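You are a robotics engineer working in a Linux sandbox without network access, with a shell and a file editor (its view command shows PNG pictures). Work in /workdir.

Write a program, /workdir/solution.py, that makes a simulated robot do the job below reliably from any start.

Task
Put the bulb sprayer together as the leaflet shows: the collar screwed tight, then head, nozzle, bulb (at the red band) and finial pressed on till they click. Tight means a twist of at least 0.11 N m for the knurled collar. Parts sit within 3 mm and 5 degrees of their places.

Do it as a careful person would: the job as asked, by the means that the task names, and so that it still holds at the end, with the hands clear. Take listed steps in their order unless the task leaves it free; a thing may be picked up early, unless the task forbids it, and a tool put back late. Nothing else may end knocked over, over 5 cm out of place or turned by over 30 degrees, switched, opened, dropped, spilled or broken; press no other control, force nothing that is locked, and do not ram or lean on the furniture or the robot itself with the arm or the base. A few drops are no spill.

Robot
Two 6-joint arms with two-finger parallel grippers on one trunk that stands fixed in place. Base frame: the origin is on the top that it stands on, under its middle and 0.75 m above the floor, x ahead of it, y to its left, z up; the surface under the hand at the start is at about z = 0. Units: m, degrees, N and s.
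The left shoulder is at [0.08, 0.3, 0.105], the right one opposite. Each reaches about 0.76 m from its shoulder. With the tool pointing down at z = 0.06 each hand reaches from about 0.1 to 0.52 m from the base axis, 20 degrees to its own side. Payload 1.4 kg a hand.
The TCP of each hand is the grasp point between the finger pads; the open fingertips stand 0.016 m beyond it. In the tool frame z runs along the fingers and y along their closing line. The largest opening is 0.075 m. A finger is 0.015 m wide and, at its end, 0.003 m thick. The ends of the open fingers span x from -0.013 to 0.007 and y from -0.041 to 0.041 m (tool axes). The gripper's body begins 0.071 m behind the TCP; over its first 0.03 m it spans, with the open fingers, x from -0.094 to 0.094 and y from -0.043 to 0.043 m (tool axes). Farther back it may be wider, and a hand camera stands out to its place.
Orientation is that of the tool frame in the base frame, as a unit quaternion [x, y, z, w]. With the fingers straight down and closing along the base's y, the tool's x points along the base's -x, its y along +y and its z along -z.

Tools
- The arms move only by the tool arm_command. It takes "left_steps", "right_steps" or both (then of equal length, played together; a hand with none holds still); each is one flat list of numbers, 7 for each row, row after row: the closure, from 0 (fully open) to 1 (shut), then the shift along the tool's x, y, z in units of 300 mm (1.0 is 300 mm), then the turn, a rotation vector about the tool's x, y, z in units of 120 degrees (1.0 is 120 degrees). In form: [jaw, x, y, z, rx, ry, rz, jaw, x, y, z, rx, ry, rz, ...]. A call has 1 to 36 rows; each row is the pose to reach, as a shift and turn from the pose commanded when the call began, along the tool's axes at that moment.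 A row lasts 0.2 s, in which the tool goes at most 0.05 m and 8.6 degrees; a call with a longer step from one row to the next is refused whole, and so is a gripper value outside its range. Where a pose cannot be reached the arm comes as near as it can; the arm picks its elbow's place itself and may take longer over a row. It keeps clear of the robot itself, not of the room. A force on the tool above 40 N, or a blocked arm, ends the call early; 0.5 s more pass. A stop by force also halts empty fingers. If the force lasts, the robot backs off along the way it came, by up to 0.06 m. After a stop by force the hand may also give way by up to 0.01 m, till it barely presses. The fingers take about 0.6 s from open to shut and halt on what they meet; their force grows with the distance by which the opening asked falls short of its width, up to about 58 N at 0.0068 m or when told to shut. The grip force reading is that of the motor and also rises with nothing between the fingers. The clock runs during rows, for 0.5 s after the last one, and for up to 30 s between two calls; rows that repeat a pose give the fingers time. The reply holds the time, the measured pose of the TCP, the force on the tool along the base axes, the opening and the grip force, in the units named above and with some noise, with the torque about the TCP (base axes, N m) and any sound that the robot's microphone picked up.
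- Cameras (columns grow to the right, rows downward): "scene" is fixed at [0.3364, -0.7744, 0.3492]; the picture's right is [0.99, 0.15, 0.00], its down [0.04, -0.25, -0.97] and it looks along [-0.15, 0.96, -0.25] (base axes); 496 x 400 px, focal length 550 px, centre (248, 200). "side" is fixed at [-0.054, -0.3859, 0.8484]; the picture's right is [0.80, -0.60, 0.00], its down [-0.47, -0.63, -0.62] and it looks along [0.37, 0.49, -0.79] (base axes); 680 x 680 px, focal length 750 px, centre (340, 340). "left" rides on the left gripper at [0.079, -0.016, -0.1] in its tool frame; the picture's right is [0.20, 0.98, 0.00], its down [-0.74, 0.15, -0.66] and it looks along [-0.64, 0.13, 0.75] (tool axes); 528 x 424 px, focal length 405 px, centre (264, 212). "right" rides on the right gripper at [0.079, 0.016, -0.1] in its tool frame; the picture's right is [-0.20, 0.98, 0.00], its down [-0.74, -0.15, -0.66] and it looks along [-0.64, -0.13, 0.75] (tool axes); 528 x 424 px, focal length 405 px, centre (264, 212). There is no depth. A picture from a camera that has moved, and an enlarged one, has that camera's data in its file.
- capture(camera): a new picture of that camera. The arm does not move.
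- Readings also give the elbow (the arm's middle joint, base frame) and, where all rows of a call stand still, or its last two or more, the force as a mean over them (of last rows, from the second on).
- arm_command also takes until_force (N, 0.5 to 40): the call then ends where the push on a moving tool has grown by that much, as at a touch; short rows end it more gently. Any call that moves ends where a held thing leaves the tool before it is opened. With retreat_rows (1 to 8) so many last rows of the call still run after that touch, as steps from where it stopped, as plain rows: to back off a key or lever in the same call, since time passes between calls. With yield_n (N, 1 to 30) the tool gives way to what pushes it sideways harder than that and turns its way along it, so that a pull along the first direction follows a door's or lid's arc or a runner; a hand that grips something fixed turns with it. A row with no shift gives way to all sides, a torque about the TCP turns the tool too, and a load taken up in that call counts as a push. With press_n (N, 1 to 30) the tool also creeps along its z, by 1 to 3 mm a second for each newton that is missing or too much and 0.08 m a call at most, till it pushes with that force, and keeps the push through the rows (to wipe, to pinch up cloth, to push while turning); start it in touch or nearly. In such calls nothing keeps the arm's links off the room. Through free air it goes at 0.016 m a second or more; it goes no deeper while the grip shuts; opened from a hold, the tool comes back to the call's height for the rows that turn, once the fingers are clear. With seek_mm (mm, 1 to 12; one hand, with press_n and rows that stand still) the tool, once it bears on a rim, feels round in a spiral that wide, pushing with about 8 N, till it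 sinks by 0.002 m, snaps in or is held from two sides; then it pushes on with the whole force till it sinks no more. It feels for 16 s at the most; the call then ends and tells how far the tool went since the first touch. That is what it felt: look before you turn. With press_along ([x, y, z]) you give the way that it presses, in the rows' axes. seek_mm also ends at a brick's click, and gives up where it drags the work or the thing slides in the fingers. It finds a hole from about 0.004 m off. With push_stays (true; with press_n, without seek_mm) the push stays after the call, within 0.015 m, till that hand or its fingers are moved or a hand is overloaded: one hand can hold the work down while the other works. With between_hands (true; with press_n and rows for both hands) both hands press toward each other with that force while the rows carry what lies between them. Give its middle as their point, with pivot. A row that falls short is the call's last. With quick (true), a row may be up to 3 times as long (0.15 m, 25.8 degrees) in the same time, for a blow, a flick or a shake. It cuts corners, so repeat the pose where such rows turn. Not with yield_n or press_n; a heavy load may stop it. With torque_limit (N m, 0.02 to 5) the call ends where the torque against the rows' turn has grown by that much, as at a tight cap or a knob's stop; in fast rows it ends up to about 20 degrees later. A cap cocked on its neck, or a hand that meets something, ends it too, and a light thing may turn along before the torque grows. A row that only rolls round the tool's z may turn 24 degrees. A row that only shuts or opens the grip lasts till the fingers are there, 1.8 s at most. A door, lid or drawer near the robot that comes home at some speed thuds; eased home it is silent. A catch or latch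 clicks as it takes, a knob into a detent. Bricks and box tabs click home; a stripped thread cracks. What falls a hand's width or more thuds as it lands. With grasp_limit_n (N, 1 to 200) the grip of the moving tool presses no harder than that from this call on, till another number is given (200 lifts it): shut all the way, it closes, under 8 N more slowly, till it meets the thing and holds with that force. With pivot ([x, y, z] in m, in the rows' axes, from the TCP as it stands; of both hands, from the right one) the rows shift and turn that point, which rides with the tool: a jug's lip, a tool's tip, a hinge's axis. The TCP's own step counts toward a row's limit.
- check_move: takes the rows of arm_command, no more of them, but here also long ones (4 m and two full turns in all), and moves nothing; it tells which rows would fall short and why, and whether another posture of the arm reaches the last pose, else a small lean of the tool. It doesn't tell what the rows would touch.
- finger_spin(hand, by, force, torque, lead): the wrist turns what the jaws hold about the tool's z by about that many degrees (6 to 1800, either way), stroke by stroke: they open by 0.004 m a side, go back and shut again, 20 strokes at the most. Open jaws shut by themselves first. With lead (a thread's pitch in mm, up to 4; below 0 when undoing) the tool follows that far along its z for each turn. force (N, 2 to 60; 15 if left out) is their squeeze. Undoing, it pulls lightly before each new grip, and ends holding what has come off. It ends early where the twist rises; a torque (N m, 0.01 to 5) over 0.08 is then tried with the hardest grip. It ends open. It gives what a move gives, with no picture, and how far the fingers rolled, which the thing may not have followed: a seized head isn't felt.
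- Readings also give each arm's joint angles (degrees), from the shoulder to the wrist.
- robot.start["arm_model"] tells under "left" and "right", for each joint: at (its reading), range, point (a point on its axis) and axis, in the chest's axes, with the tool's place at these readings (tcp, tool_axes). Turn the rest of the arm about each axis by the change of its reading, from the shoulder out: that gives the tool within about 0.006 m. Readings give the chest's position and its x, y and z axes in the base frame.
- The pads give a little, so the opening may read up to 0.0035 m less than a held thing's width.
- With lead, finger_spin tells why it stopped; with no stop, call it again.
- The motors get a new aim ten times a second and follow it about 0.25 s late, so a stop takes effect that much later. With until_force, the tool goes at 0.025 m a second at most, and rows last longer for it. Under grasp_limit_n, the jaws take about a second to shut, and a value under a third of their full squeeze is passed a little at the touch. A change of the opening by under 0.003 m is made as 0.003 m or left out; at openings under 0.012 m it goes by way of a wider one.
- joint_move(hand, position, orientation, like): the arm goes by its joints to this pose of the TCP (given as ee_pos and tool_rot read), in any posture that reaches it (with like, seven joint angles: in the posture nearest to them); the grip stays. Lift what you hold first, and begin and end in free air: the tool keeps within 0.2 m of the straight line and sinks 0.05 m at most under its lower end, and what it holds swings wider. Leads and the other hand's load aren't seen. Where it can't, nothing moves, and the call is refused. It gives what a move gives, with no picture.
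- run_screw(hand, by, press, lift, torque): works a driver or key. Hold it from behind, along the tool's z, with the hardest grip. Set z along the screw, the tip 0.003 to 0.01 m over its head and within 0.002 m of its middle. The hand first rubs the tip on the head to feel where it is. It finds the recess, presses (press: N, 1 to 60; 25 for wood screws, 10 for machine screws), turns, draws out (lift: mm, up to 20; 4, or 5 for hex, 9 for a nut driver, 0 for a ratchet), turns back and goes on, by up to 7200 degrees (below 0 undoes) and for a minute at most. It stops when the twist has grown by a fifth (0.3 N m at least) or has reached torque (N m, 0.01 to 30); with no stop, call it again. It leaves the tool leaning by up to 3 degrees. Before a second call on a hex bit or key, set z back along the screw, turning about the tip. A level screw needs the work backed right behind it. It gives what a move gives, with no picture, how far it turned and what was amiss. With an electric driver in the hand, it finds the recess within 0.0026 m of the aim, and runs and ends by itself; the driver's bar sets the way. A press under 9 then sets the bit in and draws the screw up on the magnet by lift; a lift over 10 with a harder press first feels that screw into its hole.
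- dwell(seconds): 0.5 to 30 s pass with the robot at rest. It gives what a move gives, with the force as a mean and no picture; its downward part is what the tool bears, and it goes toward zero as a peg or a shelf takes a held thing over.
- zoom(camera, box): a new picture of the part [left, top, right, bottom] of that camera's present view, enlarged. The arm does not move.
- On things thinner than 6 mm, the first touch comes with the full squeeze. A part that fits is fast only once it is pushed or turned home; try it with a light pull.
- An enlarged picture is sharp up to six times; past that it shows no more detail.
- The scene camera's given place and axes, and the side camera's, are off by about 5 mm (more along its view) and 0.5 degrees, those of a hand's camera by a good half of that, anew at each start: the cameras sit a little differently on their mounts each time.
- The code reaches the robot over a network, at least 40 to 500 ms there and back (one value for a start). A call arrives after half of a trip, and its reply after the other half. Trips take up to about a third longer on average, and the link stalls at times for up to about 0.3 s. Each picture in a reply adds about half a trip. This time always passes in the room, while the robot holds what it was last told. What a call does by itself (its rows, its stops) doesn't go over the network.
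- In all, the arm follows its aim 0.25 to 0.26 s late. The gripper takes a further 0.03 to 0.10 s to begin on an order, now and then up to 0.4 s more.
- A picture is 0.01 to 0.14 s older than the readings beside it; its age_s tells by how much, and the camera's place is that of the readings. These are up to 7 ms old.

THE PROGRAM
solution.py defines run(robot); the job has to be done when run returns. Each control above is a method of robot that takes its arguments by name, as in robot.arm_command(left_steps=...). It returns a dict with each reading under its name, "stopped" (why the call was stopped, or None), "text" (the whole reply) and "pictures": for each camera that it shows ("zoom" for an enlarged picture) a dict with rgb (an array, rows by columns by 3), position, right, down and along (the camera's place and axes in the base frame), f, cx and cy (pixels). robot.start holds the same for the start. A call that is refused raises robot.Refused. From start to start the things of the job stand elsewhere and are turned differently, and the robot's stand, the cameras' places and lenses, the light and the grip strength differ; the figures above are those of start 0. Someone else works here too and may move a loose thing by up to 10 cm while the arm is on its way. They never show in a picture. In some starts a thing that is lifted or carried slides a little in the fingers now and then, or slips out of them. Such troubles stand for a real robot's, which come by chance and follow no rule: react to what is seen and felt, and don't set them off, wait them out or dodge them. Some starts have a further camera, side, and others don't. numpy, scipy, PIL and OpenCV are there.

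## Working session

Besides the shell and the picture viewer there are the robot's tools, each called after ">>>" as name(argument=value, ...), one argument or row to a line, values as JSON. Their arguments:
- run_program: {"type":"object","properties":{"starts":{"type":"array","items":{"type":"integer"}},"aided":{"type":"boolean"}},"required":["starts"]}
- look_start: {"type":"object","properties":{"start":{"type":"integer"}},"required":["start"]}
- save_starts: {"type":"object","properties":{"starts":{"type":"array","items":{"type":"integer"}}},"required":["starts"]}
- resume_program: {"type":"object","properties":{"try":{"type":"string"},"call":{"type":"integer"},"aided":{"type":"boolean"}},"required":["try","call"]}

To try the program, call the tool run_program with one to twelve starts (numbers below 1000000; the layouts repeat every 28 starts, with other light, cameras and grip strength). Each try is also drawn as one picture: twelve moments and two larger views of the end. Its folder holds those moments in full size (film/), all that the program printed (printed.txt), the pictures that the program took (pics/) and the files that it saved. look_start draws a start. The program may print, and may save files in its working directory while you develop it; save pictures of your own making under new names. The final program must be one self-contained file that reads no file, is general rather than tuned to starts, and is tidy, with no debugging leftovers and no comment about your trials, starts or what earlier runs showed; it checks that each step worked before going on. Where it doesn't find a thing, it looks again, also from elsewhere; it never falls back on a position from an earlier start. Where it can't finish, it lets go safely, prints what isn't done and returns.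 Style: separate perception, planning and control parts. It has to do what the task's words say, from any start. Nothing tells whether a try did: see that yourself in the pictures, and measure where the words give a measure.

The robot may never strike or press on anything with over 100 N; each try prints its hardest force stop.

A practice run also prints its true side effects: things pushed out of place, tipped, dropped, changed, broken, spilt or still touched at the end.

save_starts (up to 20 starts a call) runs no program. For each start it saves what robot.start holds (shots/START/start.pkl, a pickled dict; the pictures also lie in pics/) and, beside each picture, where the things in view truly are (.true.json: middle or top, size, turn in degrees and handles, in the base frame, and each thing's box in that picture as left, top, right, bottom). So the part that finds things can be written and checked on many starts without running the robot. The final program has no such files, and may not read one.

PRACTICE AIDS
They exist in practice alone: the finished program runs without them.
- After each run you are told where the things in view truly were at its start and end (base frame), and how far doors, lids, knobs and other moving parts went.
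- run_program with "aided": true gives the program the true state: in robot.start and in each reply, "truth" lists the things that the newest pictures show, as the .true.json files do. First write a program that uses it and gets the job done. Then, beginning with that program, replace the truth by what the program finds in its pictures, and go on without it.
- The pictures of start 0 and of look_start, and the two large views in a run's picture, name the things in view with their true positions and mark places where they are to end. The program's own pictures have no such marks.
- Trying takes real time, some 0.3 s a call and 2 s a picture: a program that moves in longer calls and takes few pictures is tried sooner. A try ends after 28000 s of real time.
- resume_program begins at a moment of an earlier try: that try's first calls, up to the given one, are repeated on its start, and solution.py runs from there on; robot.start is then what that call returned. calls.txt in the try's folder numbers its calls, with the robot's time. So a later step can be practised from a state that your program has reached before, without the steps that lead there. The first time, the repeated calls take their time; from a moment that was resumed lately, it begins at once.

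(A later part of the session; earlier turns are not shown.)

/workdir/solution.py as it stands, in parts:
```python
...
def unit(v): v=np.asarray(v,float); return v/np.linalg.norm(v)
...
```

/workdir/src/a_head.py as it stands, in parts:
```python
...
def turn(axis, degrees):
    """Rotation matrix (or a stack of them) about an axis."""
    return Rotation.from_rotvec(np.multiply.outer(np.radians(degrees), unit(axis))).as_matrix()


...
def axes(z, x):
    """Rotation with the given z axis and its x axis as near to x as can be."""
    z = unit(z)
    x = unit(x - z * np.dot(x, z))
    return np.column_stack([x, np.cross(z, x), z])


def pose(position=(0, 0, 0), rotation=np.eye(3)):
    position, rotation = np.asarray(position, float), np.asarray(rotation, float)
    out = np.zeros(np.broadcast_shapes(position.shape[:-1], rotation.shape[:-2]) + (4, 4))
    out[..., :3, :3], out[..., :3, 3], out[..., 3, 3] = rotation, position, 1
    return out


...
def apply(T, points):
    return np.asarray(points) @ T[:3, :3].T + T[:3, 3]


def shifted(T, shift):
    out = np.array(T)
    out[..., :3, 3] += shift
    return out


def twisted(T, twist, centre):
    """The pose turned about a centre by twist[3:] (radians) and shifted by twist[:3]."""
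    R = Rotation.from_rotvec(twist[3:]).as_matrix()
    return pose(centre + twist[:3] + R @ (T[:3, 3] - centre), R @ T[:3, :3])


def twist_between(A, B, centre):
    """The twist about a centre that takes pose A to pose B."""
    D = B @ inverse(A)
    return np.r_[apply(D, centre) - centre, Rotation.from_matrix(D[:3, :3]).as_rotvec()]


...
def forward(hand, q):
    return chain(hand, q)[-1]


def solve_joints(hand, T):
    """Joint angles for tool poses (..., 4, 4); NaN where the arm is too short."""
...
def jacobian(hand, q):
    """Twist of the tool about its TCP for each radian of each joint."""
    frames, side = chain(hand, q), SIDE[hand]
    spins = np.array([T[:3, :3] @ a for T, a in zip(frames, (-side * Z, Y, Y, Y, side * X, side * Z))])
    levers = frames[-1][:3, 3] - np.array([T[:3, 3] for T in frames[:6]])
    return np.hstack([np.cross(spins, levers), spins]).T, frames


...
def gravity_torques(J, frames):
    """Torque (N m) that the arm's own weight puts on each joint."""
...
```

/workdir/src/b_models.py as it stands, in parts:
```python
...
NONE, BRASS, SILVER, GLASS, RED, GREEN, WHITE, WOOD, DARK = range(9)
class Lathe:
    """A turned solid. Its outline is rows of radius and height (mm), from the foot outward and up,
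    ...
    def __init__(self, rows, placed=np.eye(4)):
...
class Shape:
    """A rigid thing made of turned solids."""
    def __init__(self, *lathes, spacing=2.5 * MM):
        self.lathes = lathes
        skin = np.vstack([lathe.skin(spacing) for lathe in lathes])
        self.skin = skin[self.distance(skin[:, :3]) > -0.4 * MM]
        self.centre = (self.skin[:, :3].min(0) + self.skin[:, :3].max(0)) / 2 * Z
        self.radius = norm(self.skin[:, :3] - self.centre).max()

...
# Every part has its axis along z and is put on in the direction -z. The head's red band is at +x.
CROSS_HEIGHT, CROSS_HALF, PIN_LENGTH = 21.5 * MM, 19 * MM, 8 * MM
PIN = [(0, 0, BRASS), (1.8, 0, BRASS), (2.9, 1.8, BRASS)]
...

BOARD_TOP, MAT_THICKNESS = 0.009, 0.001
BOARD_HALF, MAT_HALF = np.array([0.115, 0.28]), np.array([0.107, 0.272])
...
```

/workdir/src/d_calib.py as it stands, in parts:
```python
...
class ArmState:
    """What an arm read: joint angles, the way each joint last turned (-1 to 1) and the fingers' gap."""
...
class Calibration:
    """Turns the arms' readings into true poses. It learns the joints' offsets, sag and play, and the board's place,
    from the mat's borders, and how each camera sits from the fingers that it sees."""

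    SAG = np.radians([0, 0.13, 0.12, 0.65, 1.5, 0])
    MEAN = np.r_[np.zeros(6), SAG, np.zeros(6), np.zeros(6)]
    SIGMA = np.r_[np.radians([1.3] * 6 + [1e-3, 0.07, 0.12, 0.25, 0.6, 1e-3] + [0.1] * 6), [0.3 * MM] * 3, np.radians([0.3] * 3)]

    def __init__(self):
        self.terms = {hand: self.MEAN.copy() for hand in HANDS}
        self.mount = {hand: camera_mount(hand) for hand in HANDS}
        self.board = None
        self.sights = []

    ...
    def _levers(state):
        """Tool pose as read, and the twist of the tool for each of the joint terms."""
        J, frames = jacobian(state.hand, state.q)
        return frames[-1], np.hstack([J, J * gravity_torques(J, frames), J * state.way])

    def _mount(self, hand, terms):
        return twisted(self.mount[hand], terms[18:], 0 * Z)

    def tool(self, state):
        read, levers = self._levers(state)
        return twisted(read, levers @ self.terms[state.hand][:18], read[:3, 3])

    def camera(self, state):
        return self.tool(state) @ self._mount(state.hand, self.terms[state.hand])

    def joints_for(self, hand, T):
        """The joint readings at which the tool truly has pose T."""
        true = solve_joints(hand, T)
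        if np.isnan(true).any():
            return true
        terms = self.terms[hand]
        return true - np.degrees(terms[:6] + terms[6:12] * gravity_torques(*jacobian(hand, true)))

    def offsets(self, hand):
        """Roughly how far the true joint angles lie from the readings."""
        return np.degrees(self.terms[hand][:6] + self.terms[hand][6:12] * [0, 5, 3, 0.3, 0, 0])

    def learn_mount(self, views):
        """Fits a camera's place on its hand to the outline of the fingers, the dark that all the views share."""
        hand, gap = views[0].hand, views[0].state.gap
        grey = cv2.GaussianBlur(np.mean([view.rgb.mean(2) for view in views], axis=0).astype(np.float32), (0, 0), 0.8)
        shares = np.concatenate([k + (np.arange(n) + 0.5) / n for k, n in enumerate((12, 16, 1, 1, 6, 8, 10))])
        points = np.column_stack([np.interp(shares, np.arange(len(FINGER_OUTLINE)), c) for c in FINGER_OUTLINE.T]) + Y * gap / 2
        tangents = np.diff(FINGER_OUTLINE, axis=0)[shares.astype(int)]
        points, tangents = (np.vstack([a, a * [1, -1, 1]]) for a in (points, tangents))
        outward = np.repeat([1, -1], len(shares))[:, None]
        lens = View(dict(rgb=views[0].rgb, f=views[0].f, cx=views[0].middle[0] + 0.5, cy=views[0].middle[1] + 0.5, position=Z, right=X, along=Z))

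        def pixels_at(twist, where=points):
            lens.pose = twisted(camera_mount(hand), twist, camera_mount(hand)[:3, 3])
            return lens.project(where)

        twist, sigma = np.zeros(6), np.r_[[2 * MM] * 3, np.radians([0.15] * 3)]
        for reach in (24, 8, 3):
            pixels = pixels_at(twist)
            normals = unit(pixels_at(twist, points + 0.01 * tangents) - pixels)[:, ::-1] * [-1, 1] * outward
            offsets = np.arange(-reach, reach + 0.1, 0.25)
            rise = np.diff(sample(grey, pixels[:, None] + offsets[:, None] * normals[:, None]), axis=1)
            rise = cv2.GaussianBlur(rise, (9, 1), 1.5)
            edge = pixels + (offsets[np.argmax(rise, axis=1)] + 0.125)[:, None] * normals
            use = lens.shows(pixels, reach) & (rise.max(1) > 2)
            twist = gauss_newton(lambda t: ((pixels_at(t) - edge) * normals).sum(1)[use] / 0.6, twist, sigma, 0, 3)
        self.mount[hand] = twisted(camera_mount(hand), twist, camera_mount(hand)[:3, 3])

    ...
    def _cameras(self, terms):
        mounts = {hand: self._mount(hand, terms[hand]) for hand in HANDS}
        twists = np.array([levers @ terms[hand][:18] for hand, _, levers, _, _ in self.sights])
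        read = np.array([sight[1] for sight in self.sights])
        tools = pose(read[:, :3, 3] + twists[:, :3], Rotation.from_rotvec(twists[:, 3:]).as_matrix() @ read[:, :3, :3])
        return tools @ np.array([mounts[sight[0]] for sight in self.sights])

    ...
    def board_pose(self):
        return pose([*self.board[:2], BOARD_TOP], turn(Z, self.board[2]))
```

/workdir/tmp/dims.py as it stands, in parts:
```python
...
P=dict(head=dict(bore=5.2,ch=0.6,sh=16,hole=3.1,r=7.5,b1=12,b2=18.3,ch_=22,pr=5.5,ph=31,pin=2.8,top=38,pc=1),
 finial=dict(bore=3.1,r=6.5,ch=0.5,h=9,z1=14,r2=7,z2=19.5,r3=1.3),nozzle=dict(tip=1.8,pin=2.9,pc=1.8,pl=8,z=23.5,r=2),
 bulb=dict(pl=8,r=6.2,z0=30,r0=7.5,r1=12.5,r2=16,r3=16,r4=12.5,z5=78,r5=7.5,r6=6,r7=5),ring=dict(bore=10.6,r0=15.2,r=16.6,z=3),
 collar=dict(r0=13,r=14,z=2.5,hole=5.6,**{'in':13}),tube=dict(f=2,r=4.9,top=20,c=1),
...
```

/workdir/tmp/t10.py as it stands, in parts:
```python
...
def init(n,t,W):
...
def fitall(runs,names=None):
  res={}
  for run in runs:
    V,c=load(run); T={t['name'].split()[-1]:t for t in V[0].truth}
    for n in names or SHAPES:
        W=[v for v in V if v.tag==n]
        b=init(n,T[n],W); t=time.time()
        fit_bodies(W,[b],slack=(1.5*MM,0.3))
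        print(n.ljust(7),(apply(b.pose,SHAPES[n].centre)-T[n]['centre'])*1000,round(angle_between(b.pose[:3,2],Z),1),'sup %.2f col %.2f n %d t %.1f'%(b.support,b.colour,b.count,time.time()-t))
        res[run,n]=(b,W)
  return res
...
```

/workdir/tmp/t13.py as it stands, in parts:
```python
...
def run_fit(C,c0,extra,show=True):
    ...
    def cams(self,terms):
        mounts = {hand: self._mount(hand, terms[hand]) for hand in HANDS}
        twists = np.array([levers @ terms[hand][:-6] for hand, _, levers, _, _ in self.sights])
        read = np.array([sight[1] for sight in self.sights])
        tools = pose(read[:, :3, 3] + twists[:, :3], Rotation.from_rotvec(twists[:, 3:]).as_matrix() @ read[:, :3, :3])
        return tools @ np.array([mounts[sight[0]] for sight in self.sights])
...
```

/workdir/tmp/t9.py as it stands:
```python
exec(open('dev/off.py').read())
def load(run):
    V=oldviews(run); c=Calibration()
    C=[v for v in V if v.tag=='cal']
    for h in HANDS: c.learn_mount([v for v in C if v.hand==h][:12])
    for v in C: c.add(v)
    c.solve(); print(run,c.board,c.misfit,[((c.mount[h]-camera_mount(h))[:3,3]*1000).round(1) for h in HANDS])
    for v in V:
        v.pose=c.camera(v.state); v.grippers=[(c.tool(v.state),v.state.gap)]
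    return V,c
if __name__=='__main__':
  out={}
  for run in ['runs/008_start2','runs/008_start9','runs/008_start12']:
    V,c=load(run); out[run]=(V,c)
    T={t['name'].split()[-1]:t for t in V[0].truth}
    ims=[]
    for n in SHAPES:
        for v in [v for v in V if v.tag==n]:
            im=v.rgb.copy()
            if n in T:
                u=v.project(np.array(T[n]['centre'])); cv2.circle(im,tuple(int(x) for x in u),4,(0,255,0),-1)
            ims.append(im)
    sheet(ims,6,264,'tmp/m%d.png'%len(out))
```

```bash
cd /workdir; cp /tmp/d_calib.bak src/d_calib.py; python3 - <<'EOF'
s=open('/workdir/src/b_models.py').read()
s=s.replace("BOARD_TOP, MAT_THICKNESS = 0.009, 0.001","BOARD_TOP = 0.009")
open('/workdir/src/b_models.py','w').write(s)
s=open('/workdir/src/d_calib.py').read()
a=s.index("    SAG = "); b=s.index("    def __init__(self):\n        self.terms")
s=s[:a]+'''    # Joint offsets, sag for each N m, play, shift and tilt of the arm's base, and shift and turn of the camera.
    MEAN = np.r_[np.zeros(6), np.radians([0, 0.06, 0.1, 0.48, 1.3, 0]), np.zeros(9), np.radians([0, -0.6]), -0.45 * MM, 0, 0, np.radians([0, -0.36, 0])]
    SIGMA = np.r_[np.radians([1.3] * 6 + [1e-3, 0.04, 0.07, 0.15, 0.5, 1e-3] + [0.1] * 6), [2.5 * MM] * 3, np.radians([0.3, 0.4]),
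                  [0.25 * MM] * 3, np.radians([0.2] * 3)]

'''+s[b:]
s=s.replace("""        return frames[-1], np.hstack([J, J * gravity_torques(J, frames), J * state.way])
""","""        tilts = np.hstack([np.cross([X, Y], frames[-1][:3, 3] - BASE[state.hand]), [X, Y]]).T
        return frames[-1], np.hstack([J, J * gravity_torques(J, frames), J * state.way, np.eye(6, 3), tilts])
""").replace("terms[18:], 0 * Z","terms[-6:], 0 * Z").replace("self.terms[state.hand][:18]","self.terms[state.hand][:-6]").replace("terms[hand][:18] for","terms[hand][:-6] for")
a=s.index("    def joints_for"); b=s.index("    def learn_mount")
s=s[:a]+'''    def joints_for(self, hand, T):
        """The joint readings at which the tool truly has pose T."""
        read = T
        for _ in range(3):
            q = solve_joints(hand, read)
            if np.isnan(q).any():
                return q
            read = T @ inverse(self.tool(ArmState(hand, q, np.zeros(6), 0))) @ read
        return solve_joints(hand, read)

    def rough_joints(self, hand, T):
        """The same for many poses, to a fraction of a degree."""
        terms = self.terms[hand]
        base = twisted(np.eye(4), np.r_[terms[18:23], 0], BASE[hand])
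        return solve_joints(hand, inverse(base) @ T) - np.degrees(terms[:6] + terms[6:12] * [0, 5, 3, 0.3, 0, 0])

'''+s[b:]
s=s.replace("""It learns the joints' offsets, sag and play, and the board's place,
    from the mat's borders,""","""It learns each arm's errors and the board's place
    from the mat's borders,""")
open('/workdir/src/d_calib.py','w').write(s)

s=open('/workdir/tmp/t10.py').read()
s=s.replace("        b=init(n,T[n],W); t=time.time()","""        tb=T['board']; G=c.board_pose()@inverse(pose([*tb['centre'][:2],BOARD_TOP],turn(Z,tb['yaw']+90))); T[n]=dict(T[n],centre=apply(G,T[n]['centre']))
        b=init(n,T[n],W); t=time.time()""")
open('/workdir/tmp/t10.py','w').write(s)
s=open('/workdir/tmp/dims.py').read()
s=s.replace("bore=3.1,r=6.5,ch=0.5,h=9,z1=14,r2=7,z2=19.5,r3=1.3","bore=3.4,r=6.5,ch=0.5,h=9,z1=13.2,r2=7.1,z2=19.5,r3=2.1").replace("r0=15.2,r=16.6,z=3","r0=15.8,r=16.6,z=3")
open('/workdir/tmp/dims.py','w').write(s)
EOF
(python3 tmp/dims.py head finial ring tube > tmp/d1.txt 2>&1 &  python3 tmp/dims.py nozzle bulb collar flacon > tmp/d2.txt 2>&1; wait); grep -v "^runs" tmp/d1.txt tmp/d2.txt -h | awk '{c[$1]++; if (c[$1]<=3 || c[$1]>=7) print}'
```

```text
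head    [ 0.2272 -0.4249  1.4464] 99.2 sup 0.61 col 0.93 n 449 t 0.3
head    [-0.0101  1.4624  1.0296] 100.3 sup 0.55 col 0.92 n 528 t 0.2
head    [-0.4484  0.8322  2.7854] 101.0 sup 0.68 col 0.95 n 626 t 0.2
head 0.45 {'bore': 5.4, 'ch': 0.7, 'sh': 15.9, 'hole': 3.2, 'r': 7.5, 'b1': 11.8, 'b2': 18.4, 'ch_': 22.2, 'pr': 5.8, 'ph': 30.8, 'pin': 2.9, 'top': 37.5, 'pc': 1}
head 0.454 {'bore': 5.4, 'ch': 0.7, 'sh': 15.9, 'hole': 3.2, 'r': 7.5, 'b1': 11.8, 'b2': 18.4, 'ch_': 22.2, 'pr': 5.8, 'ph': 30.8, 'pin': 2.9, 'top': 37.5, 'pc': 0.9}
finial  [ 0.5836  0.1448 -2.3883] 179.7 sup 0.58 col 0.51 n 370 t 0.1
finial  [ 1.8983  0.1388 -1.9586] 98.8 sup 0.56 col 0.59 n 335 t 0.1
finial  [ 2.2504 -0.1619 -1.5304] 99.4 sup 0.67 col 0.65 n 304 t 0.1
finial 0.341 {'bore': 3.4, 'r': 6.5, 'ch': 0.5, 'h': 8.9, 'z1': 13.1, 'r2': 7.2, 'z2': 19.4, 'r3': 2.1}
finial 0.34 {'bore': 3.4, 'r': 6.5, 'ch': 0.5, 'h': 8.9, 'z1': 13.2, 'r2': 7.2, 'z2': 19.4, 'r3': 2.1}
ring    [0.0305 0.2425 0.0215] 0.2 sup 0.46 col 0.92 n 689 t 0.2
ring    [-0.2628  0.0443  0.3484] 0.1 sup 0.50 col 0.82 n 602 t 0.1
ring    [-0.8894  0.5042  0.9683] 0.3 sup 0.46 col 0.75 n 588 t 0.2
ring 0.302 {'bore': 10.6, 'r0': 16.6, 'r': 16.7, 'z': 4.0}
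ring 0.301 {'bore': 10.6, 'r0': 16.6, 'r': 16.7, 'z': 4.0}
tube    [-0.781   0.4211  1.474 ] 1.0 sup 0.85 col 0.96 n 165 t 0.1
tube    [ 0.598  -0.3685  0.0205] 0.1 sup 0.76 col 0.99 n 169 t 0.1
tube    [ 1.4333 -0.429   1.3757] 1.1 sup 0.76 col 0.98 n 170 t 0.1
tube 0.534 {'f': 2, 'r': 4.6, 'top': 20.0, 'c': 1}
tube 0.539 {'f': 2, 'r': 4.6, 'top': 19.9, 'c': 1}
nozzle  [-0.0135  0.6073  1.8869] 89.4 sup 0.79 col 0.97 n 243 t 0.1
nozzle  [-0.2791 -0.0328  2.5109] 89.6 sup 0.76 col 0.95 n 290 t 0.1
nozzle  [-1.0633 -0.2303  1.598 ] 89.7 sup 0.74 col 0.96 n 294 t 0.1
nozzle 0.427 {'tip': 1.8, 'pin': 2.8, 'pc': 1.8, 'pl': 8, 'z': 24.1, 'r': 2.3}
nozzle 0.428 {'tip': 1.8, 'pin': 2.8, 'pc': 1.8, 'pl': 8, 'z': 24.0, 'r': 2.3}
bulb    [ 0.0576  0.295  -0.2923] 89.8 sup 0.65 col 0.94 n 262 t 0.2
bulb    [ 0.3298  0.5344 -0.4779] 89.9 sup 0.67 col 0.95 n 312 t 0.2
bulb    [-2.0193 -0.109   1.1179] 90.0 sup 0.69 col 0.94 n 277 t 0.2
bulb 0.463 {'pl': 7.9, 'r': 6.2, 'z0': 30.1, 'r0': 8.1, 'r1': 12.8, 'r2': 17.1, 'r3': 17.0, 'r4': 12.5, 'z5': 77.9, 'r5': 7.9, 'r6': 6.4, 'r7': 4.6}
bulb 0.467 {'pl': 7.9, 'r': 6.2, 'z0': 30.1, 'r0': 8.1, 'r1': 12.8, 'r2': 17.1, 'r3': 17.0, 'r4': 12.5, 'z5': 77.9, 'r5': 7.9, 'r6': 6.4, 'r7': 4.6}
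collar  [-0.824   0.2916  1.1752] 0.5 sup 0.67 col 0.92 n 588 t 0.2
collar  [-0.2443  0.0275  0.1426] 0.6 sup 0.72 col 0.91 n 539 t 0.2
collar  [-1.523   1.0258  2.4257] 0.8 sup 0.73 col 0.97 n 584 t 0.2
collar 0.47 {'r0': 13, 'r': 13.0, 'z': 3.9, 'hole': 5.6, 'in': 12.8}
collar 0.471 {'r0': 13, 'r': 13.0, 'z': 3.9, 'hole': 5.6, 'in': 12.8}
flacon  [-0.3772  0.38    0.9125] 1.2 sup 0.55 col 0.82 n 417 t 0.2
flacon  [ 0.6098 -0.6151 -0.5595] 0.5 sup 0.52 col 0.77 n 501 t 0.2
flacon 0.227 {'r0': 24, 'r1': 34, 'z1': 13, 'r2': 35.3, 'z2': 29.5, 'r3': 26.5, 'z3': 49, 'r4': 13, 'z4': 56, 'n': 9.8, 'b': 5.7}
flacon 0.249 {'r0': 24.5, 'r1': 34.1, 'z1': 12.7, 'r2': 35.2, 'z2': 29.4, 'r3': 27.1, 'z3': 48.7, 'r4': 13, 'z4': 55.6, 'n': 9.6, 'b': 5.7}
```

```bash
cd /workdir; python3 - <<'EOF'
s=open('/workdir/src/b_models.py').read()
a=s.index("CROSS_HEIGHT, CROSS_HALF"); b=s.index("BOARD_TOP = ")
s=s[:a]+'''CROSS_HEIGHT, CROSS_HALF, PIN_LENGTH = 22.2 * MM, 19 * MM, 8 * MM
PIN = [(0, 0, BRASS), (1.8, 0, BRASS), (2.85, 1.8, BRASS)]
SHAPES = {
    "flacon": Shape(Lathe([(0, 0, GLASS), (24.5, 0, GLASS), (34.1, 12.7, GLASS), (35.3, 29.4, GLASS), (27, 48.7, GLASS), (13, 55.7, GLASS),
                           (9.7, 55.7, GLASS), (9.7, 78, GLASS), (5.7, 78, GLASS), (5.7, 60, NONE), (0, 60, NONE)]), spacing=5 * MM),
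    "ring": Shape(Lathe([(10.6, 0, SILVER), (15.8, 0, SILVER), (16.7, 3, SILVER), (16.7, 7, SILVER), (15.8, 10, SILVER), (10.6, 10, SILVER)])),
    "tube": Shape(Lathe([(0, -60, NONE), (2, -60, NONE), (2, -6, NONE), (4.8, -6, NONE), (4.8, 0, NONE), (9, 0, WHITE), (9, 2, WHITE),
                         (4.6, 2, BRASS), (4.6, 19, BRASS), (3.6, 20, BRASS), (0, 20, NONE)])),
    "collar": Shape(Lathe([(10.3, 0, BRASS), (13, 0, BRASS), (13.7, 4, BRASS), (13.7, 12, BRASS), (13, 16, BRASS), (5.6, 16, BRASS),
                           (5.6, 12.8, NONE), (10.3, 12.8, NONE)])),
    "head": Shape(Lathe([(5.4, 0, BRASS), (8.3, 0, BRASS), (9, 0.7, BRASS), (9, 15.2, BRASS), (8.3, 15.9, BRASS), (0, 15.9, NONE),
                         (0, 13, NONE), (5.4, 13, BRASS)]),
                  Lathe([(0, -19, DARK), (3.2, -19, BRASS), (6.9, -19, BRASS), (7.5, -18.4, SILVER), (7.5, -11.8, BRASS), (7.5, 11.8, RED),
                         (7.5, 18.4, BRASS), (6.9, 19, BRASS), (3.2, 19, DARK), (0, 19, NONE)], pose(Z * CROSS_HEIGHT, axes(X, Z))),
                  Lathe([(0, 24, BRASS), (5.8, 24, BRASS), (5.8, 30.8, BRASS), (2.9, 30.8, BRASS), (2.9, 36.6, BRASS), (2, 37.5, BRASS), (0, 37.5, NONE)])),
    "nozzle": Shape(Lathe(PIN + [(2.85, 8, SILVER), (6.5, 8, SILVER), (6.5, 24, SILVER), (2.3, 34, SILVER), (0, 34, NONE)])),
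    "bulb": Shape(Lathe(PIN + [(2.85, 8, BRASS), (6.2, 8, BRASS), (6.2, 30, RED), (8, 30, RED), (12.8, 33, RED), (17, 42, RED), (17, 66, RED),
                               (12.6, 75, RED), (8, 78, RED), (6.4, 78, BRASS), (4.6, 83, BRASS), (0, 83, NONE)]), spacing=3.5 * MM),
    "finial": Shape(Lathe([(3.4, 0, BRASS), (6, 0, BRASS), (6.5, 0.5, BRASS), (6.5, 9, GREEN), (8.5, 13.2, GREEN), (7.2, 19.4, GREEN), (2.1, 26, GREEN),
                           (0, 26, NONE), (0, 8, NONE), (3.4, 8, BRASS)])),
}

'''+s[b:]
open('/workdir/src/b_models.py','w').write(s)
EOF
cat > dev/mk.sh <<'EOF'
#!/bin/bash
# usage: mk.sh [extra files...]  -> solution.py
cd /workdir; cat src/[a-z]_*.py "$@" > solution.py; python3 -m py_compile solution.py && wc -l solution.py
EOF
chmod +x dev/mk.sh
cat > dev/x1.py <<'EOF'
import time
np.set_printoptions(precision=2,suppress=True,linewidth=170)
def rd(r,h): return pose(r[h+'_ee_pos'],Rotation.from_quat(r[h+'_tool_rot']).as_matrix())
def rows(M,P,jaw):
    out=[]
    for T in P:
        D=inverse(M)@T; out+=[jaw,*(D[:3,3]/0.3),*(np.degrees(Rotation.from_matrix(D[:3,:3]).as_rotvec())/120)]
    return [float(x) for x in out]
def run(robot):
    h='right'; r=robot.start; rng=np.random.default_rng(0)
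    def jm(T):
        r=robot.joint_move(hand=h,position=[float(x) for x in T[:3,3]],orientation=[float(x) for x in Rotation.from_matrix(T[:3,:3]).as_quat()])
        return r
    def err(r,T): t=twist_between(T,rd(r,h),T[:3,3]); return np.r_[t[:3]*1000,np.degrees(t[3:])]
    T=pose([0.22,-0.09,0.12],turn(Z,45)@turn(Y,-15)@DOWN)
    r=jm(T); print('jm',err(r,T),r['time_s']); print(r['text'])
    for d in (10,5,3,2,1,1,0.5,0.5,2,3):
        T=shifted(T,unit(rng.normal(size=3))*d*MM); r=jm(T); print('jm',d,err(r,T),r['time_s'])
    for d in (10,3,1,1,2):
        T=shifted(T,unit(rng.normal(size=3))*d*MM)
        for k in range(3):
            r=robot.arm_command(right_steps=rows(rd(r,h),[T],0)); print('ac',d,err(r,T),r['time_s'])
    # stiffness: closed fingers on the mat
    T=pose([0.26,-0.12,0.05],turn(Z,45)@DOWN); r=robot.arm_command(right_steps=rows(rd(r,h),[rd(r,h)]*4,1)); r=jm(T)
    for k in range(14):
        M=rd(r,h); r=robot.arm_command(right_steps=rows(M,[shifted(M,-Z*(12 if k==0 else 3)*MM)]*4,1)); print('down',rd(r,h)[:3,3]*1000,r['right_ft_force'],r.get('right_mean force'),r['right_ft_torque'],r['stopped'])
        if r['right_ft_force'][2]>25 or r['stopped']: break
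    print(r['text'])
    r=jm(T); print('jm',err(r,T))
    M=rd(r,h); r=robot.arm_command(right_steps=rows(M,[shifted(M,-Z*k*4*MM) for k in range(1,12)],1),until_force=4); print(r['text'])
    for f in (5,10,20):
        M=rd(r,h); r=robot.arm_command(right_steps=rows(M,[M]*10,1),press_n=f); print(f,r['text'])
    M=rd(r,h); r=robot.arm_command(right_steps=rows(M,[shifted(M,Z*0.04)]*2,1)); print(r['text'])
EOF
dev/mk.sh dev/x1.py
```

```text
790 solution.py
```

>>> run_program(
  starts=[9],
  aided=true,
)

```text
start 9: the program ran to its end; ended at 52 s after 43 calls; force stops 0; side effects: none; picture: runs/009_start9/film.png
truly, at the start (base frame, m): cut glass flacon middle [0.258, -0.027, 0.048], turned -38.0 degrees; fluted neck ring middle [0.313, 0.264, 0.014], turned -101.0 degrees; dip tube middle [0.308, 0.22, 0.052], turned -90.0 degrees; knurled collar middle [0.34, 0.147, 0.017], turned -18.0 degrees; spray head middle [0.2, -0.138, 0.017], turned -112.0 degrees; spray nozzle middle [0.218, -0.211, 0.023], turned 167.0 degrees; netted bulb middle [0.328, -0.184, 0.029], turned 92.0 degrees; enamel finial middle [0.261, 0.182, 0.017], turned -80.0 degrees; sprayer leaflet middle [0.533, 0.013, 0.133], turned -87.0 degrees; sprayer kit board middle [0.263, 0.0, 0.036], turned -90.0 degrees
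truly, at the end (base frame, m): cut glass flacon middle [0.296, 0.041, 0.048], turned -39.0 degrees; fluted neck ring middle [0.313, 0.264, 0.014], turned -101.0 degrees; dip tube middle [0.308, 0.22, 0.052], turned -90.0 degrees; knurled collar middle [0.34, 0.147, 0.017], turned -18.0 degrees; spray head middle [0.2, -0.138, 0.017], turned -112.0 degrees; spray nozzle middle [0.218, -0.211, 0.023], turned 166.0 degrees; netted bulb middle [0.328, -0.184, 0.029], turned 92.0 degrees; enamel finial middle [0.263, 0.183, 0.017], turned -24.0 degrees; sprayer kit board middle [0.263, 0.0, 0.036], turned -90.0 degrees; sprayer leaflet middle [0.533, 0.013, 0.133], turned -87.0 degrees
8.3
left_ee_pos: [0.3985, 0.2974, 0.1322]
left_tool_rot: [-0.002, 1.0, -0.003, 0.002]
left_ft_force: [-0.1, 0.2, -0.7]
left_mean force: [0.08, -0.22, -0.13]
left_ft_torque: [0.01, 0.02, 0.01]
left_finger_gap: 0.0751
left_gripper_force: 0.0
left_joint angles: [0.2, 24.8, 0.0, 72.6, 82.4, 89.7, 0.5]
left_elbow: [0.191, 0.2991, 0.345]
right_ee_pos: [0.2591, -0.1216, 0.0263]
right_tool_rot: [-0.382, 0.924, -0.002, 0.0]
right_ft_force: [1.1, 1.9, 11.1]
right_mean force: [1.08, 1.14, 11.66]
right_ft_torque: [-0.01, 0.0, 0.0]
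right_finger_gap: 0.0
right_gripper_force: 36.4
right_joint angles: [42.4, 12.8, 0.0, 113.3, 54.0, 90.3, -2.5]
right_elbow: [0.1179, -0.2469, 0.3619]
right joints allow a turn about the tool's z of: [120.0, -120.0]
chest position: [0.0001, 0.0, 0.1049]
chest axes: [[1.0, 0.0, 0.0001], [0.0, 1.0, -0.0001], [-0.0001, 0.0001, 1.0]]
20 time_s: 51.0
left_ee_pos: [0.3985, 0.2974, 0.1322]
left_tool_rot: [-0.002, 1.0, -0.003, 0.002]
left_ft_force: [-0.1, 0.6, 1.6]
left_mean force: [0.05, -0.05, -0.09]
left_ft_torque: [0.02, 0.0, -0.01]
left_finger_gap: 0.0751
left_gripper_force: 0.0
left_joint angles: [0.2, 24.8, 0.0, 72.6, 82.4, 89.7, 0.5]
left_elbow: [0.191, 0.2991, 0.345]
right_ee_pos: [0.2589, -0.122, 0.0256]
right_tool_rot: [-0.382, 0.924, -0.002, 0.0]
right_ft_force: [3.1, 2.8, 21.3]
right_mean force: [3.05, 2.76, 20.31]
right_ft_torque: [0.01, 0.07, -0.02]
right_finger_gap: 0.0
right_gripper_force: 36.2
right_joint angles: [42.4, 12.7, 0.0, 113.6, 53.8, 90.2, -2.5]
right_elbow: [0.1181, -0.247, 0.3631]
right joints allow a turn about the tool's z of: [120.0, -120.0]
chest position: [0.0001, 0.0, 0.1049]
chest axes: [[1.0, 0.0, 0.0002], [0.0, 1.0, -0.0001], [-0.0002, 0.0001, 1.0]]
time_s: 52.0
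left_ee_pos: [0.3985, 0.2974, 0.1322]
left_tool_rot: [-0.002, 1.0, -0.003, 0.002]
left_ft_force: [0.2, -0.6, 0.1]
left_ft_torque: [0.0, 0.02, 0.01]
left_finger_gap: 0.0751
left_gripper_force: 0.1
left_joint angles: [0.2, 24.8, 0.0, 72.6, 82.4, 89.7, 0.5]
left_elbow: [0.191, 0.2991, 0.345]
right_ee_pos: [0.2592, -0.1224, 0.0568]
right_tool_rot: [-0.382, 0.924, -0.001, 0.001]
right_ft_force: [0.8, 2.2, -2.0]
right_ft_torque: [-0.01, -0.09, -0.02]
right_finger_gap: 0.0
right_gripper_force: 36.7
right_joint angles: [42.3, 10.5, 0.0, 108.9, 60.7, 90.2, -2.6]
right_elbow: [0.11, -0.2541, 0.3649]
right joints allow a turn about the tool's z of: [120.0, -120.0]
chest position: [0.0001, 0.0, 0.1049]
chest axes: [[1.0, 0.0, 0.0], [0.0, 1.0, 0.0], [0.0, 0.0, 1.0]]
```

```bash
cd /workdir; grep -E "^(jm|ac|down|5 |10 |20 )|right_ee_pos|right_mean|right_ft_force|stop|ended|touch" runs/009_start9/printed.txt | cut -c1-200
```

```text
jm [-0.8   0.6   0.3   0.02  0.19  0.23] 1.4
right_ee_pos: [0.2192, -0.0894, 0.1203]
right_ft_force: [3.3, 3.5, 2.7]
jm 10 [-0.49  0.98 -0.72  0.14  0.02 -0.18] 2.3
jm 5 [ 0.01  1.77 -0.58  0.09 -0.12 -0.3 ] 3.2
jm 3 [-0.71 -0.04  0.42  0.09 -0.12 -0.3 ] 4.1
jm 2 [-0.22  0.84  0.26  0.03 -0.04 -0.05] 5.0
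jm 1 [-0.14 -0.08 -0.27 -0.01  0.07 -0.04] 5.9
jm 1 [-0.08  0.29 -0.14 -0.01  0.07 -0.04] 6.7
jm 0.5 [-0.37 -0.17 -0.18 -0.01  0.07 -0.04] 7.6
jm 0.5 [-0.2  -0.36 -0.39 -0.01  0.07 -0.04] 8.5
jm 2 [-0.74 -0.42  0.37 -0.11  0.04 -0.2 ] 9.4
jm 3 [-0.32 -0.22 -0.66 -0.12  0.02 -0.05] 10.3
ac 10 [ 0.56  1.39  0.97  0.11 -0.02  0.22] 11.1
ac 10 [-0.54 -0.01  0.67  0.23  0.03  0.13] 12.0
ac 10 [-0.94 -1.61 -0.23  0.03  0.21  0.08] 12.9
ac 3 [-0.52 -0.36 -1.69 -0.11  0.04 -0.2 ] 13.8
ac 3 [ 1.08  1.54  0.71  0.24 -0.18 -0.3 ] 14.7
ac 3 [ 0.38 -0.06 -0.29 -0.19  0.12  0.16] 15.5
ac 1 [ 0.22  0.17 -0.25 -0.13  0.02  0.05] 16.4
ac 1 [-0.58  0.27 -0.15 -0.13  0.02  0.05] 17.3
ac 1 [-0.58  0.27 -0.05 -0.03  0.06  0.06] 18.2
ac 1 [-0.19 -0.22  0.43  0.01 -0.29 -0.07] 19.0
ac 1 [ 0.01 -0.72  0.13 -0.13 -0.21 -0.23] 19.9
ac 1 [ 0.51 -0.62  0.03  0.09  0.11 -0.03] 20.8
ac 2 [-0.19 -0.81 -0.5  -0.03  0.06  0.06] 21.7
ac 2 [ 0.81  0.59 -0.   -0.03  0.06  0.06] 22.6
ac 2 [ 0.71  0.49  0.1   0.03 -0.04 -0.05] 23.4
down [ 259.9 -120.6   39.3] [0.8, 0.3, 1.4] [0.41, 0.0, 1.74] [-0.1, -0.01, -0.05] None
down [ 259.7 -120.9   35.7] [0.3, 0.3, 2.4] [0.29, 0.19, 1.68] [-0.06, -0.02, -0.02] None
down [ 259.2 -120.8   32.9] [0.3, -0.2, 2.5] [-0.23, -0.32, 2.01] [-0.06, -0.02, -0.02] None
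down [ 259.3 -120.2   29.9] [0.9, -0.9, 2.0] [0.13, -0.73, 1.69] [-0.05, -0.02, 0.02] None
down [ 259.8 -120.3   27.2] [-0.1, -0.3, 1.9] [-0.29, -0.23, 1.87] [-0.08, 0.05, -0.05] None
down [ 260.4 -121.1   26.5] [2.6, 4.4, 11.6] [3.34, 4.25, 11.8] [-0.11, 0.04, -0.05] None
down [ 260.1 -121.    26. ] [3.4, 4.1, 18.8] [2.41, 3.21, 18.12] [-0.1, 0.05, -0.05] None
down [ 259.1 -121.7   25.2] [0.7, 1.0, 23.0] [1.41, 1.91, 23.12] [0.05, -0.01, -0.06] None
down [ 258.  -122.4   24.3] [3.1, 3.5, 28.1] [3.29, 3.36, 28.13] [0.01, 0.07, -0.03] None
right_ee_pos: [0.258, -0.1224, 0.0243]
right_ft_force: [3.1, 3.5, 28.1]
right_mean force: [3.29, 3.36, 28.13]
jm [ 0.4  -0.8  -1.6  -0.36 -0.03 -0.23]
right_ee_pos: [0.2598, -0.1221, 0.0272]
right_ft_force: [-1.7, -0.2, 0.5]
stopped in row 8 (right hand): the force on the tool changed by as much as was asked; the commanded pose now lies on the row's line, as far along as the tool got
5 time_s: 45.6
right_ee_pos: [0.2597, -0.1219, 0.0267]
right_ft_force: [3.0, 3.8, 10.2]
right_mean force: [0.32, 0.59, 7.07]
10 time_s: 48.3
right_ee_pos: [0.2591, -0.1216, 0.0263]
right_ft_force: [1.1, 1.9, 11.1]
right_mean force: [1.08, 1.14, 11.66]
20 time_s: 51.0
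right_ee_pos: [0.2589, -0.122, 0.0256]
right_ft_force: [3.1, 2.8, 21.3]
right_mean force: [3.05, 2.76, 20.31]
right_ee_pos: [0.2592, -0.1224, 0.0568]
right_ft_force: [0.8, 2.2, -2.0]
```

View /workdir/runs/009_start9/film.png

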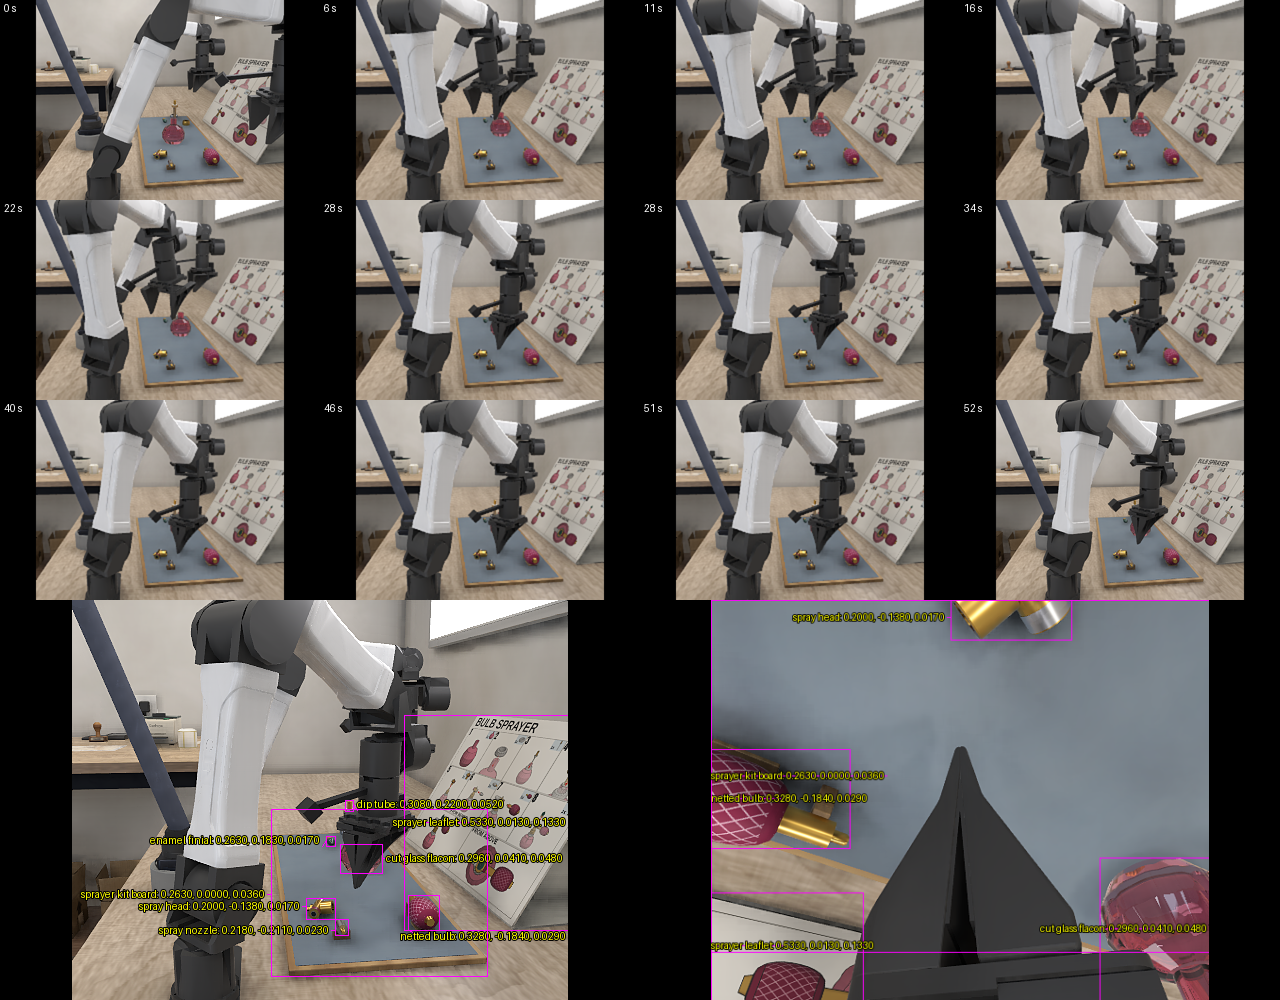

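```bash
cd /workdir; cat > dev/x1.py <<'EOF'
import time,pickle
def rd(r,h): return pose(r[h+'_ee_pos'],Rotation.from_quat(r[h+'_tool_rot']).as_matrix())
def rows(M,P,jaw):
    out=[]
    for T in P:
        D=inverse(M)@T; out+=[jaw,*(D[:3,3]/0.3),*(np.degrees(Rotation.from_matrix(D[:3,:3]).as_rotvec())/120)]
    return [float(x) for x in out]
def run(robot):
    rng=np.random.default_rng(0); log=[]; C={}
    def rec(r,kind):
        for h in HANDS: log.append(dict(h=h,kind=kind,C=C[h],M=rd(r,h),q=np.delete(r[h+'_joint angles'],2),F=r[h+'_ft_force']))
    for base in [((0.24,0.13,0.125),-40,-10,0),((0.26,0.12,0.14),0,0,45),((0.3,0.2,0.15),-20,-25,0)]:
        for h in HANDS:
            s=SIDE[h]; p,a,b,c=base
            C[h]=pose(np.array(p)*[1,s,1],turn(Z,a*s)@turn(Y,b)@turn(X,-c*s)@DOWN); print(solve_joints(h,C[h]))
            r=robot.joint_move(hand=h,position=[float(x) for x in C[h][:3,3]],orientation=[float(x) for x in Rotation.from_matrix(C[h][:3,:3]).as_quat()])
        rec(r,'jm'); q0={h:solve_joints(h,C[h]) for h in HANDS}
        for k in range(36):
            size=[1.5,0.6,0.3][k%3]; n=[1,3][k//3%2]; kw={}
            for h in HANDS:
                q=solve_joints(h,C[h]); T=forward(h,q+0.2*(q0[h]-q)+rng.normal(size=6)*size*[.7,.7,.7,1,1,1])
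                kw[h+'_steps']=rows(C[h],[twisted(C[h],twist_between(C[h],T,C[h][:3,3])*(i+1)/n,C[h][:3,3]) for i in range(n)],0); C[h]=T
            r=robot.arm_command(**kw); rec(r,'ac%d'%n)
            if r['stopped'] or 'reach' in r['text']: print(r['text'])
            if k%9==0: rec(robot.dwell(seconds=1),'dw')
    pickle.dump(log,open('log.pkl','wb'))
EOF
dev/mk.sh dev/x1.py
```

```text
783 solution.py
```

>>> run_program(
  starts=[0,1],
  aided=true,
)

```text
start 0: the program ran to its end; ended at 135 s after 126 calls; force stops 0; side effects: none; picture: runs/010_start0/film.png
truly, at the start (base frame, m): cut glass flacon middle [0.268, 0.074, 0.048], turned -116.0 degrees; fluted neck ring middle [0.282, 0.304, 0.013], turned -62.0 degrees; dip tube middle [0.306, 0.242, 0.052], turned -89.0 degrees; knurled collar middle [0.318, 0.152, 0.017], turned -89.0 degrees; spray head middle [0.263, -0.111, 0.017], turned 100.0 degrees; spray nozzle middle [0.225, -0.191, 0.023], turned 167.0 degrees; netted bulb middle [0.335, -0.161, 0.029], turned 93.0 degrees; enamel finial middle [0.18, 0.274, 0.017], turned -1.0 degrees; sprayer leaflet middle [0.523, -0.052, 0.133], turned -88.0 degrees; sprayer kit board middle [0.266, 0.021, 0.036], turned -89.0 degrees
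truly, at the end (base frame, m): cut glass flacon middle [0.268, 0.074, 0.048], turned -116.0 degrees; fluted neck ring middle [0.282, 0.304, 0.013], turned -62.0 degrees; dip tube middle [0.306, 0.242, 0.052], turned -89.0 degrees; knurled collar middle [0.318, 0.152, 0.017], turned -89.0 degrees; spray head middle [0.263, -0.111, 0.017], turned 100.0 degrees; spray nozzle middle [0.225, -0.191, 0.023], turned 167.0 degrees; netted bulb middle [0.335, -0.161, 0.029], turned 93.0 degrees; enamel finial middle [0.18, 0.274, 0.017], turned -1.0 degrees; sprayer kit board middle [0.266, 0.021, 0.036], turned -89.0 degrees; sprayer leaflet middle [0.523, -0.052, 0.133], turned -88.0 degrees
[ 43.17778074  -5.00495814 108.49286705  66.52715805  90.55154149
   3.12959982]
[ 43.17778074  -5.00495814 108.49286705  66.52715805  90.55154149
   3.12959982]
[ 14.36260974  -7.70945948 119.96700289  53.81099741  46.76389483
  19.90657572]
[ 14.36260974  -7.70945948 119.96700289  53.81099741  46.76389483
  19.90657572]
[ 22.96607734 -15.89702608 113.4209867   57.50544587  91.25305852
   2.68860778]
[ 22.96607734 -15.89702608 113.4209867   57.50544587  91.25305852
   2.68860778]

start 1: the program ran to its end; ended at 182 s after 126 calls; force stops 0; side effects: none; picture: runs/010_start1/film.png
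truly, at the start (base frame, m): cut glass flacon middle [0.261, 0.075, 0.048], turned -69.0 degrees; fluted neck ring middle [0.232, 0.203, 0.014], turned 145.0 degrees; dip tube middle [0.347, 0.305, 0.052], turned -87.0 degrees; knurled collar middle [0.378, 0.223, 0.017], turned -128.0 degrees; spray head middle [0.329, -0.067, 0.017], turned -29.0 degrees; spray nozzle middle [0.276, -0.13, 0.023], turned 169.0 degrees; netted bulb middle [0.385, -0.097, 0.029], turned 94.0 degrees; enamel finial middle [0.214, 0.255, 0.017], turned -160.0 degrees; sprayer kit board middle [0.312, 0.083, 0.036], turned -87.0 degrees; sprayer leaflet middle [0.581, -0.023, 0.133], turned -93.0 degrees
truly, at the end (base frame, m): cut glass flacon middle [0.261, 0.075, 0.048], turned -69.0 degrees; fluted neck ring middle [0.232, 0.203, 0.014], turned 145.0 degrees; dip tube middle [0.347, 0.305, 0.052], turned -87.0 degrees; knurled collar middle [0.378, 0.223, 0.017], turned -128.0 degrees; spray head middle [0.329, -0.067, 0.017], turned -29.0 degrees; spray nozzle middle [0.276, -0.13, 0.023], turned 169.0 degrees; netted bulb middle [0.385, -0.097, 0.029], turned 94.0 degrees; enamel finial middle [0.214, 0.255, 0.017], turned -160.0 degrees; sprayer kit board middle [0.312, 0.083, 0.036], turned -87.0 degrees; sprayer leaflet middle [0.581, -0.023, 0.133], turned -93.0 degrees
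[ 43.17778074  -5.00495814 108.49286705  66.52715805  90.55154149
   3.12959982]
[ 43.17778074  -5.00495814 108.49286705  66.52715805  90.55154149
   3.12959982]
[ 14.36260974  -7.70945948 119.96700289  53.81099741  46.76389483
  19.90657572]
[ 14.36260974  -7.70945948 119.96700289  53.81099741  46.76389483
  19.90657572]
[ 22.96607734 -15.89702608 113.4209867   57.50544587  91.25305852
   2.68860778]
[ 22.96607734 -15.89702608 113.4209867   57.50544587  91.25305852
   2.68860778]
```

```bash
cd /workdir; cat > tmp/t14.py <<'EOF'
exec(open('dev/off.py').read())
def fuse(h,q,M):
    J,fr=jacobian(h,q); W=np.r_[[1/0.11e-3]*3,[1/np.radians(0.06)]*3]
    A=np.vstack([J*W[:,None],np.eye(6)/np.radians(0.04)]); b=np.r_[twist_between(fr[-1],M,fr[-1][:3,3])*W,np.zeros(6)]
    return q+np.degrees(np.linalg.lstsq(A,b,rcond=None)[0])
im=np.full((1200,1560,3),255,np.uint8); row=0
for s in (0,1):
  L=pickle.load(open('runs/010_start%d/log.pkl'%s,'rb'))
  for h in HANDS:
    E=[e for e in L if e['h']==h]; qm=np.array([fuse(h,e['q'],e['M']) for e in E]); qc=np.array([solve_joints(h,e['C']) for e in E]); kind=[e['kind'] for e in E]
    for i in range(1,len(E)):
        if kind[i]=='jm': continue
        for j in range(6):
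            x=qc[i,j]-qm[i-1,j]; y=qc[i,j]-qm[i,j]
            cv2.circle(im,(int(j*260+130+np.clip(x,-2,2)*60),int(row*300+150-y*200)),2,{'ac1':(255,0,0),'ac3':(0,0,255),'dw':(0,160,0)}[kind[i]],-1)
    for j in range(6):
        cv2.line(im,(j*260+5,row*300+150),(j*260+255,row*300+150),(0,0,0)); cv2.line(im,(j*260+130,row*300+50),(j*260+130,row*300+250),(0,0,0))
    row+=1
    print(s,h,[(qc[i]-qm[i]).round(2) for i in range(len(E)) if kind[i]=='jm'])
cv2.imwrite('tmp/a.png',im)
EOF
python3 tmp/t14.py
```

```text
0 left [array([-0.13, -0.09, -0.01, -0.01,  0.17,  0.02]), array([-0.01, -0.32,  0.29, -0.3 , -0.14,  0.6 ]), array([-0.09,  0.  , -0.09,  0.31,  0.03, -0.33])]
0 right [array([ 0.09, -0.39,  0.32, -0.25,  0.55,  0.32]), array([ 0.01,  0.1 , -0.11, -0.11, -0.3 ,  0.2 ]), array([ 0.03,  0.01, -0.24,  0.34,  0.07, -0.41])]
1 left [array([-0.04, -0.29,  0.29, -0.25,  0.24,  0.05]), array([ 0.04,  0.09, -0.06, -0.1 , -0.33,  0.11]), array([ 0.05, -0.11,  0.03,  0.24,  0.36, -0.1 ])]
1 right [array([-0.09, -0.12,  0.  , -0.04,  0.22,  0.04]), array([-0.08, -0.02,  0.07, -0.06, -0.34,  0.32]), array([-0.12, -0.09, -0.16,  0.23, -0.06, -0.41])]
```

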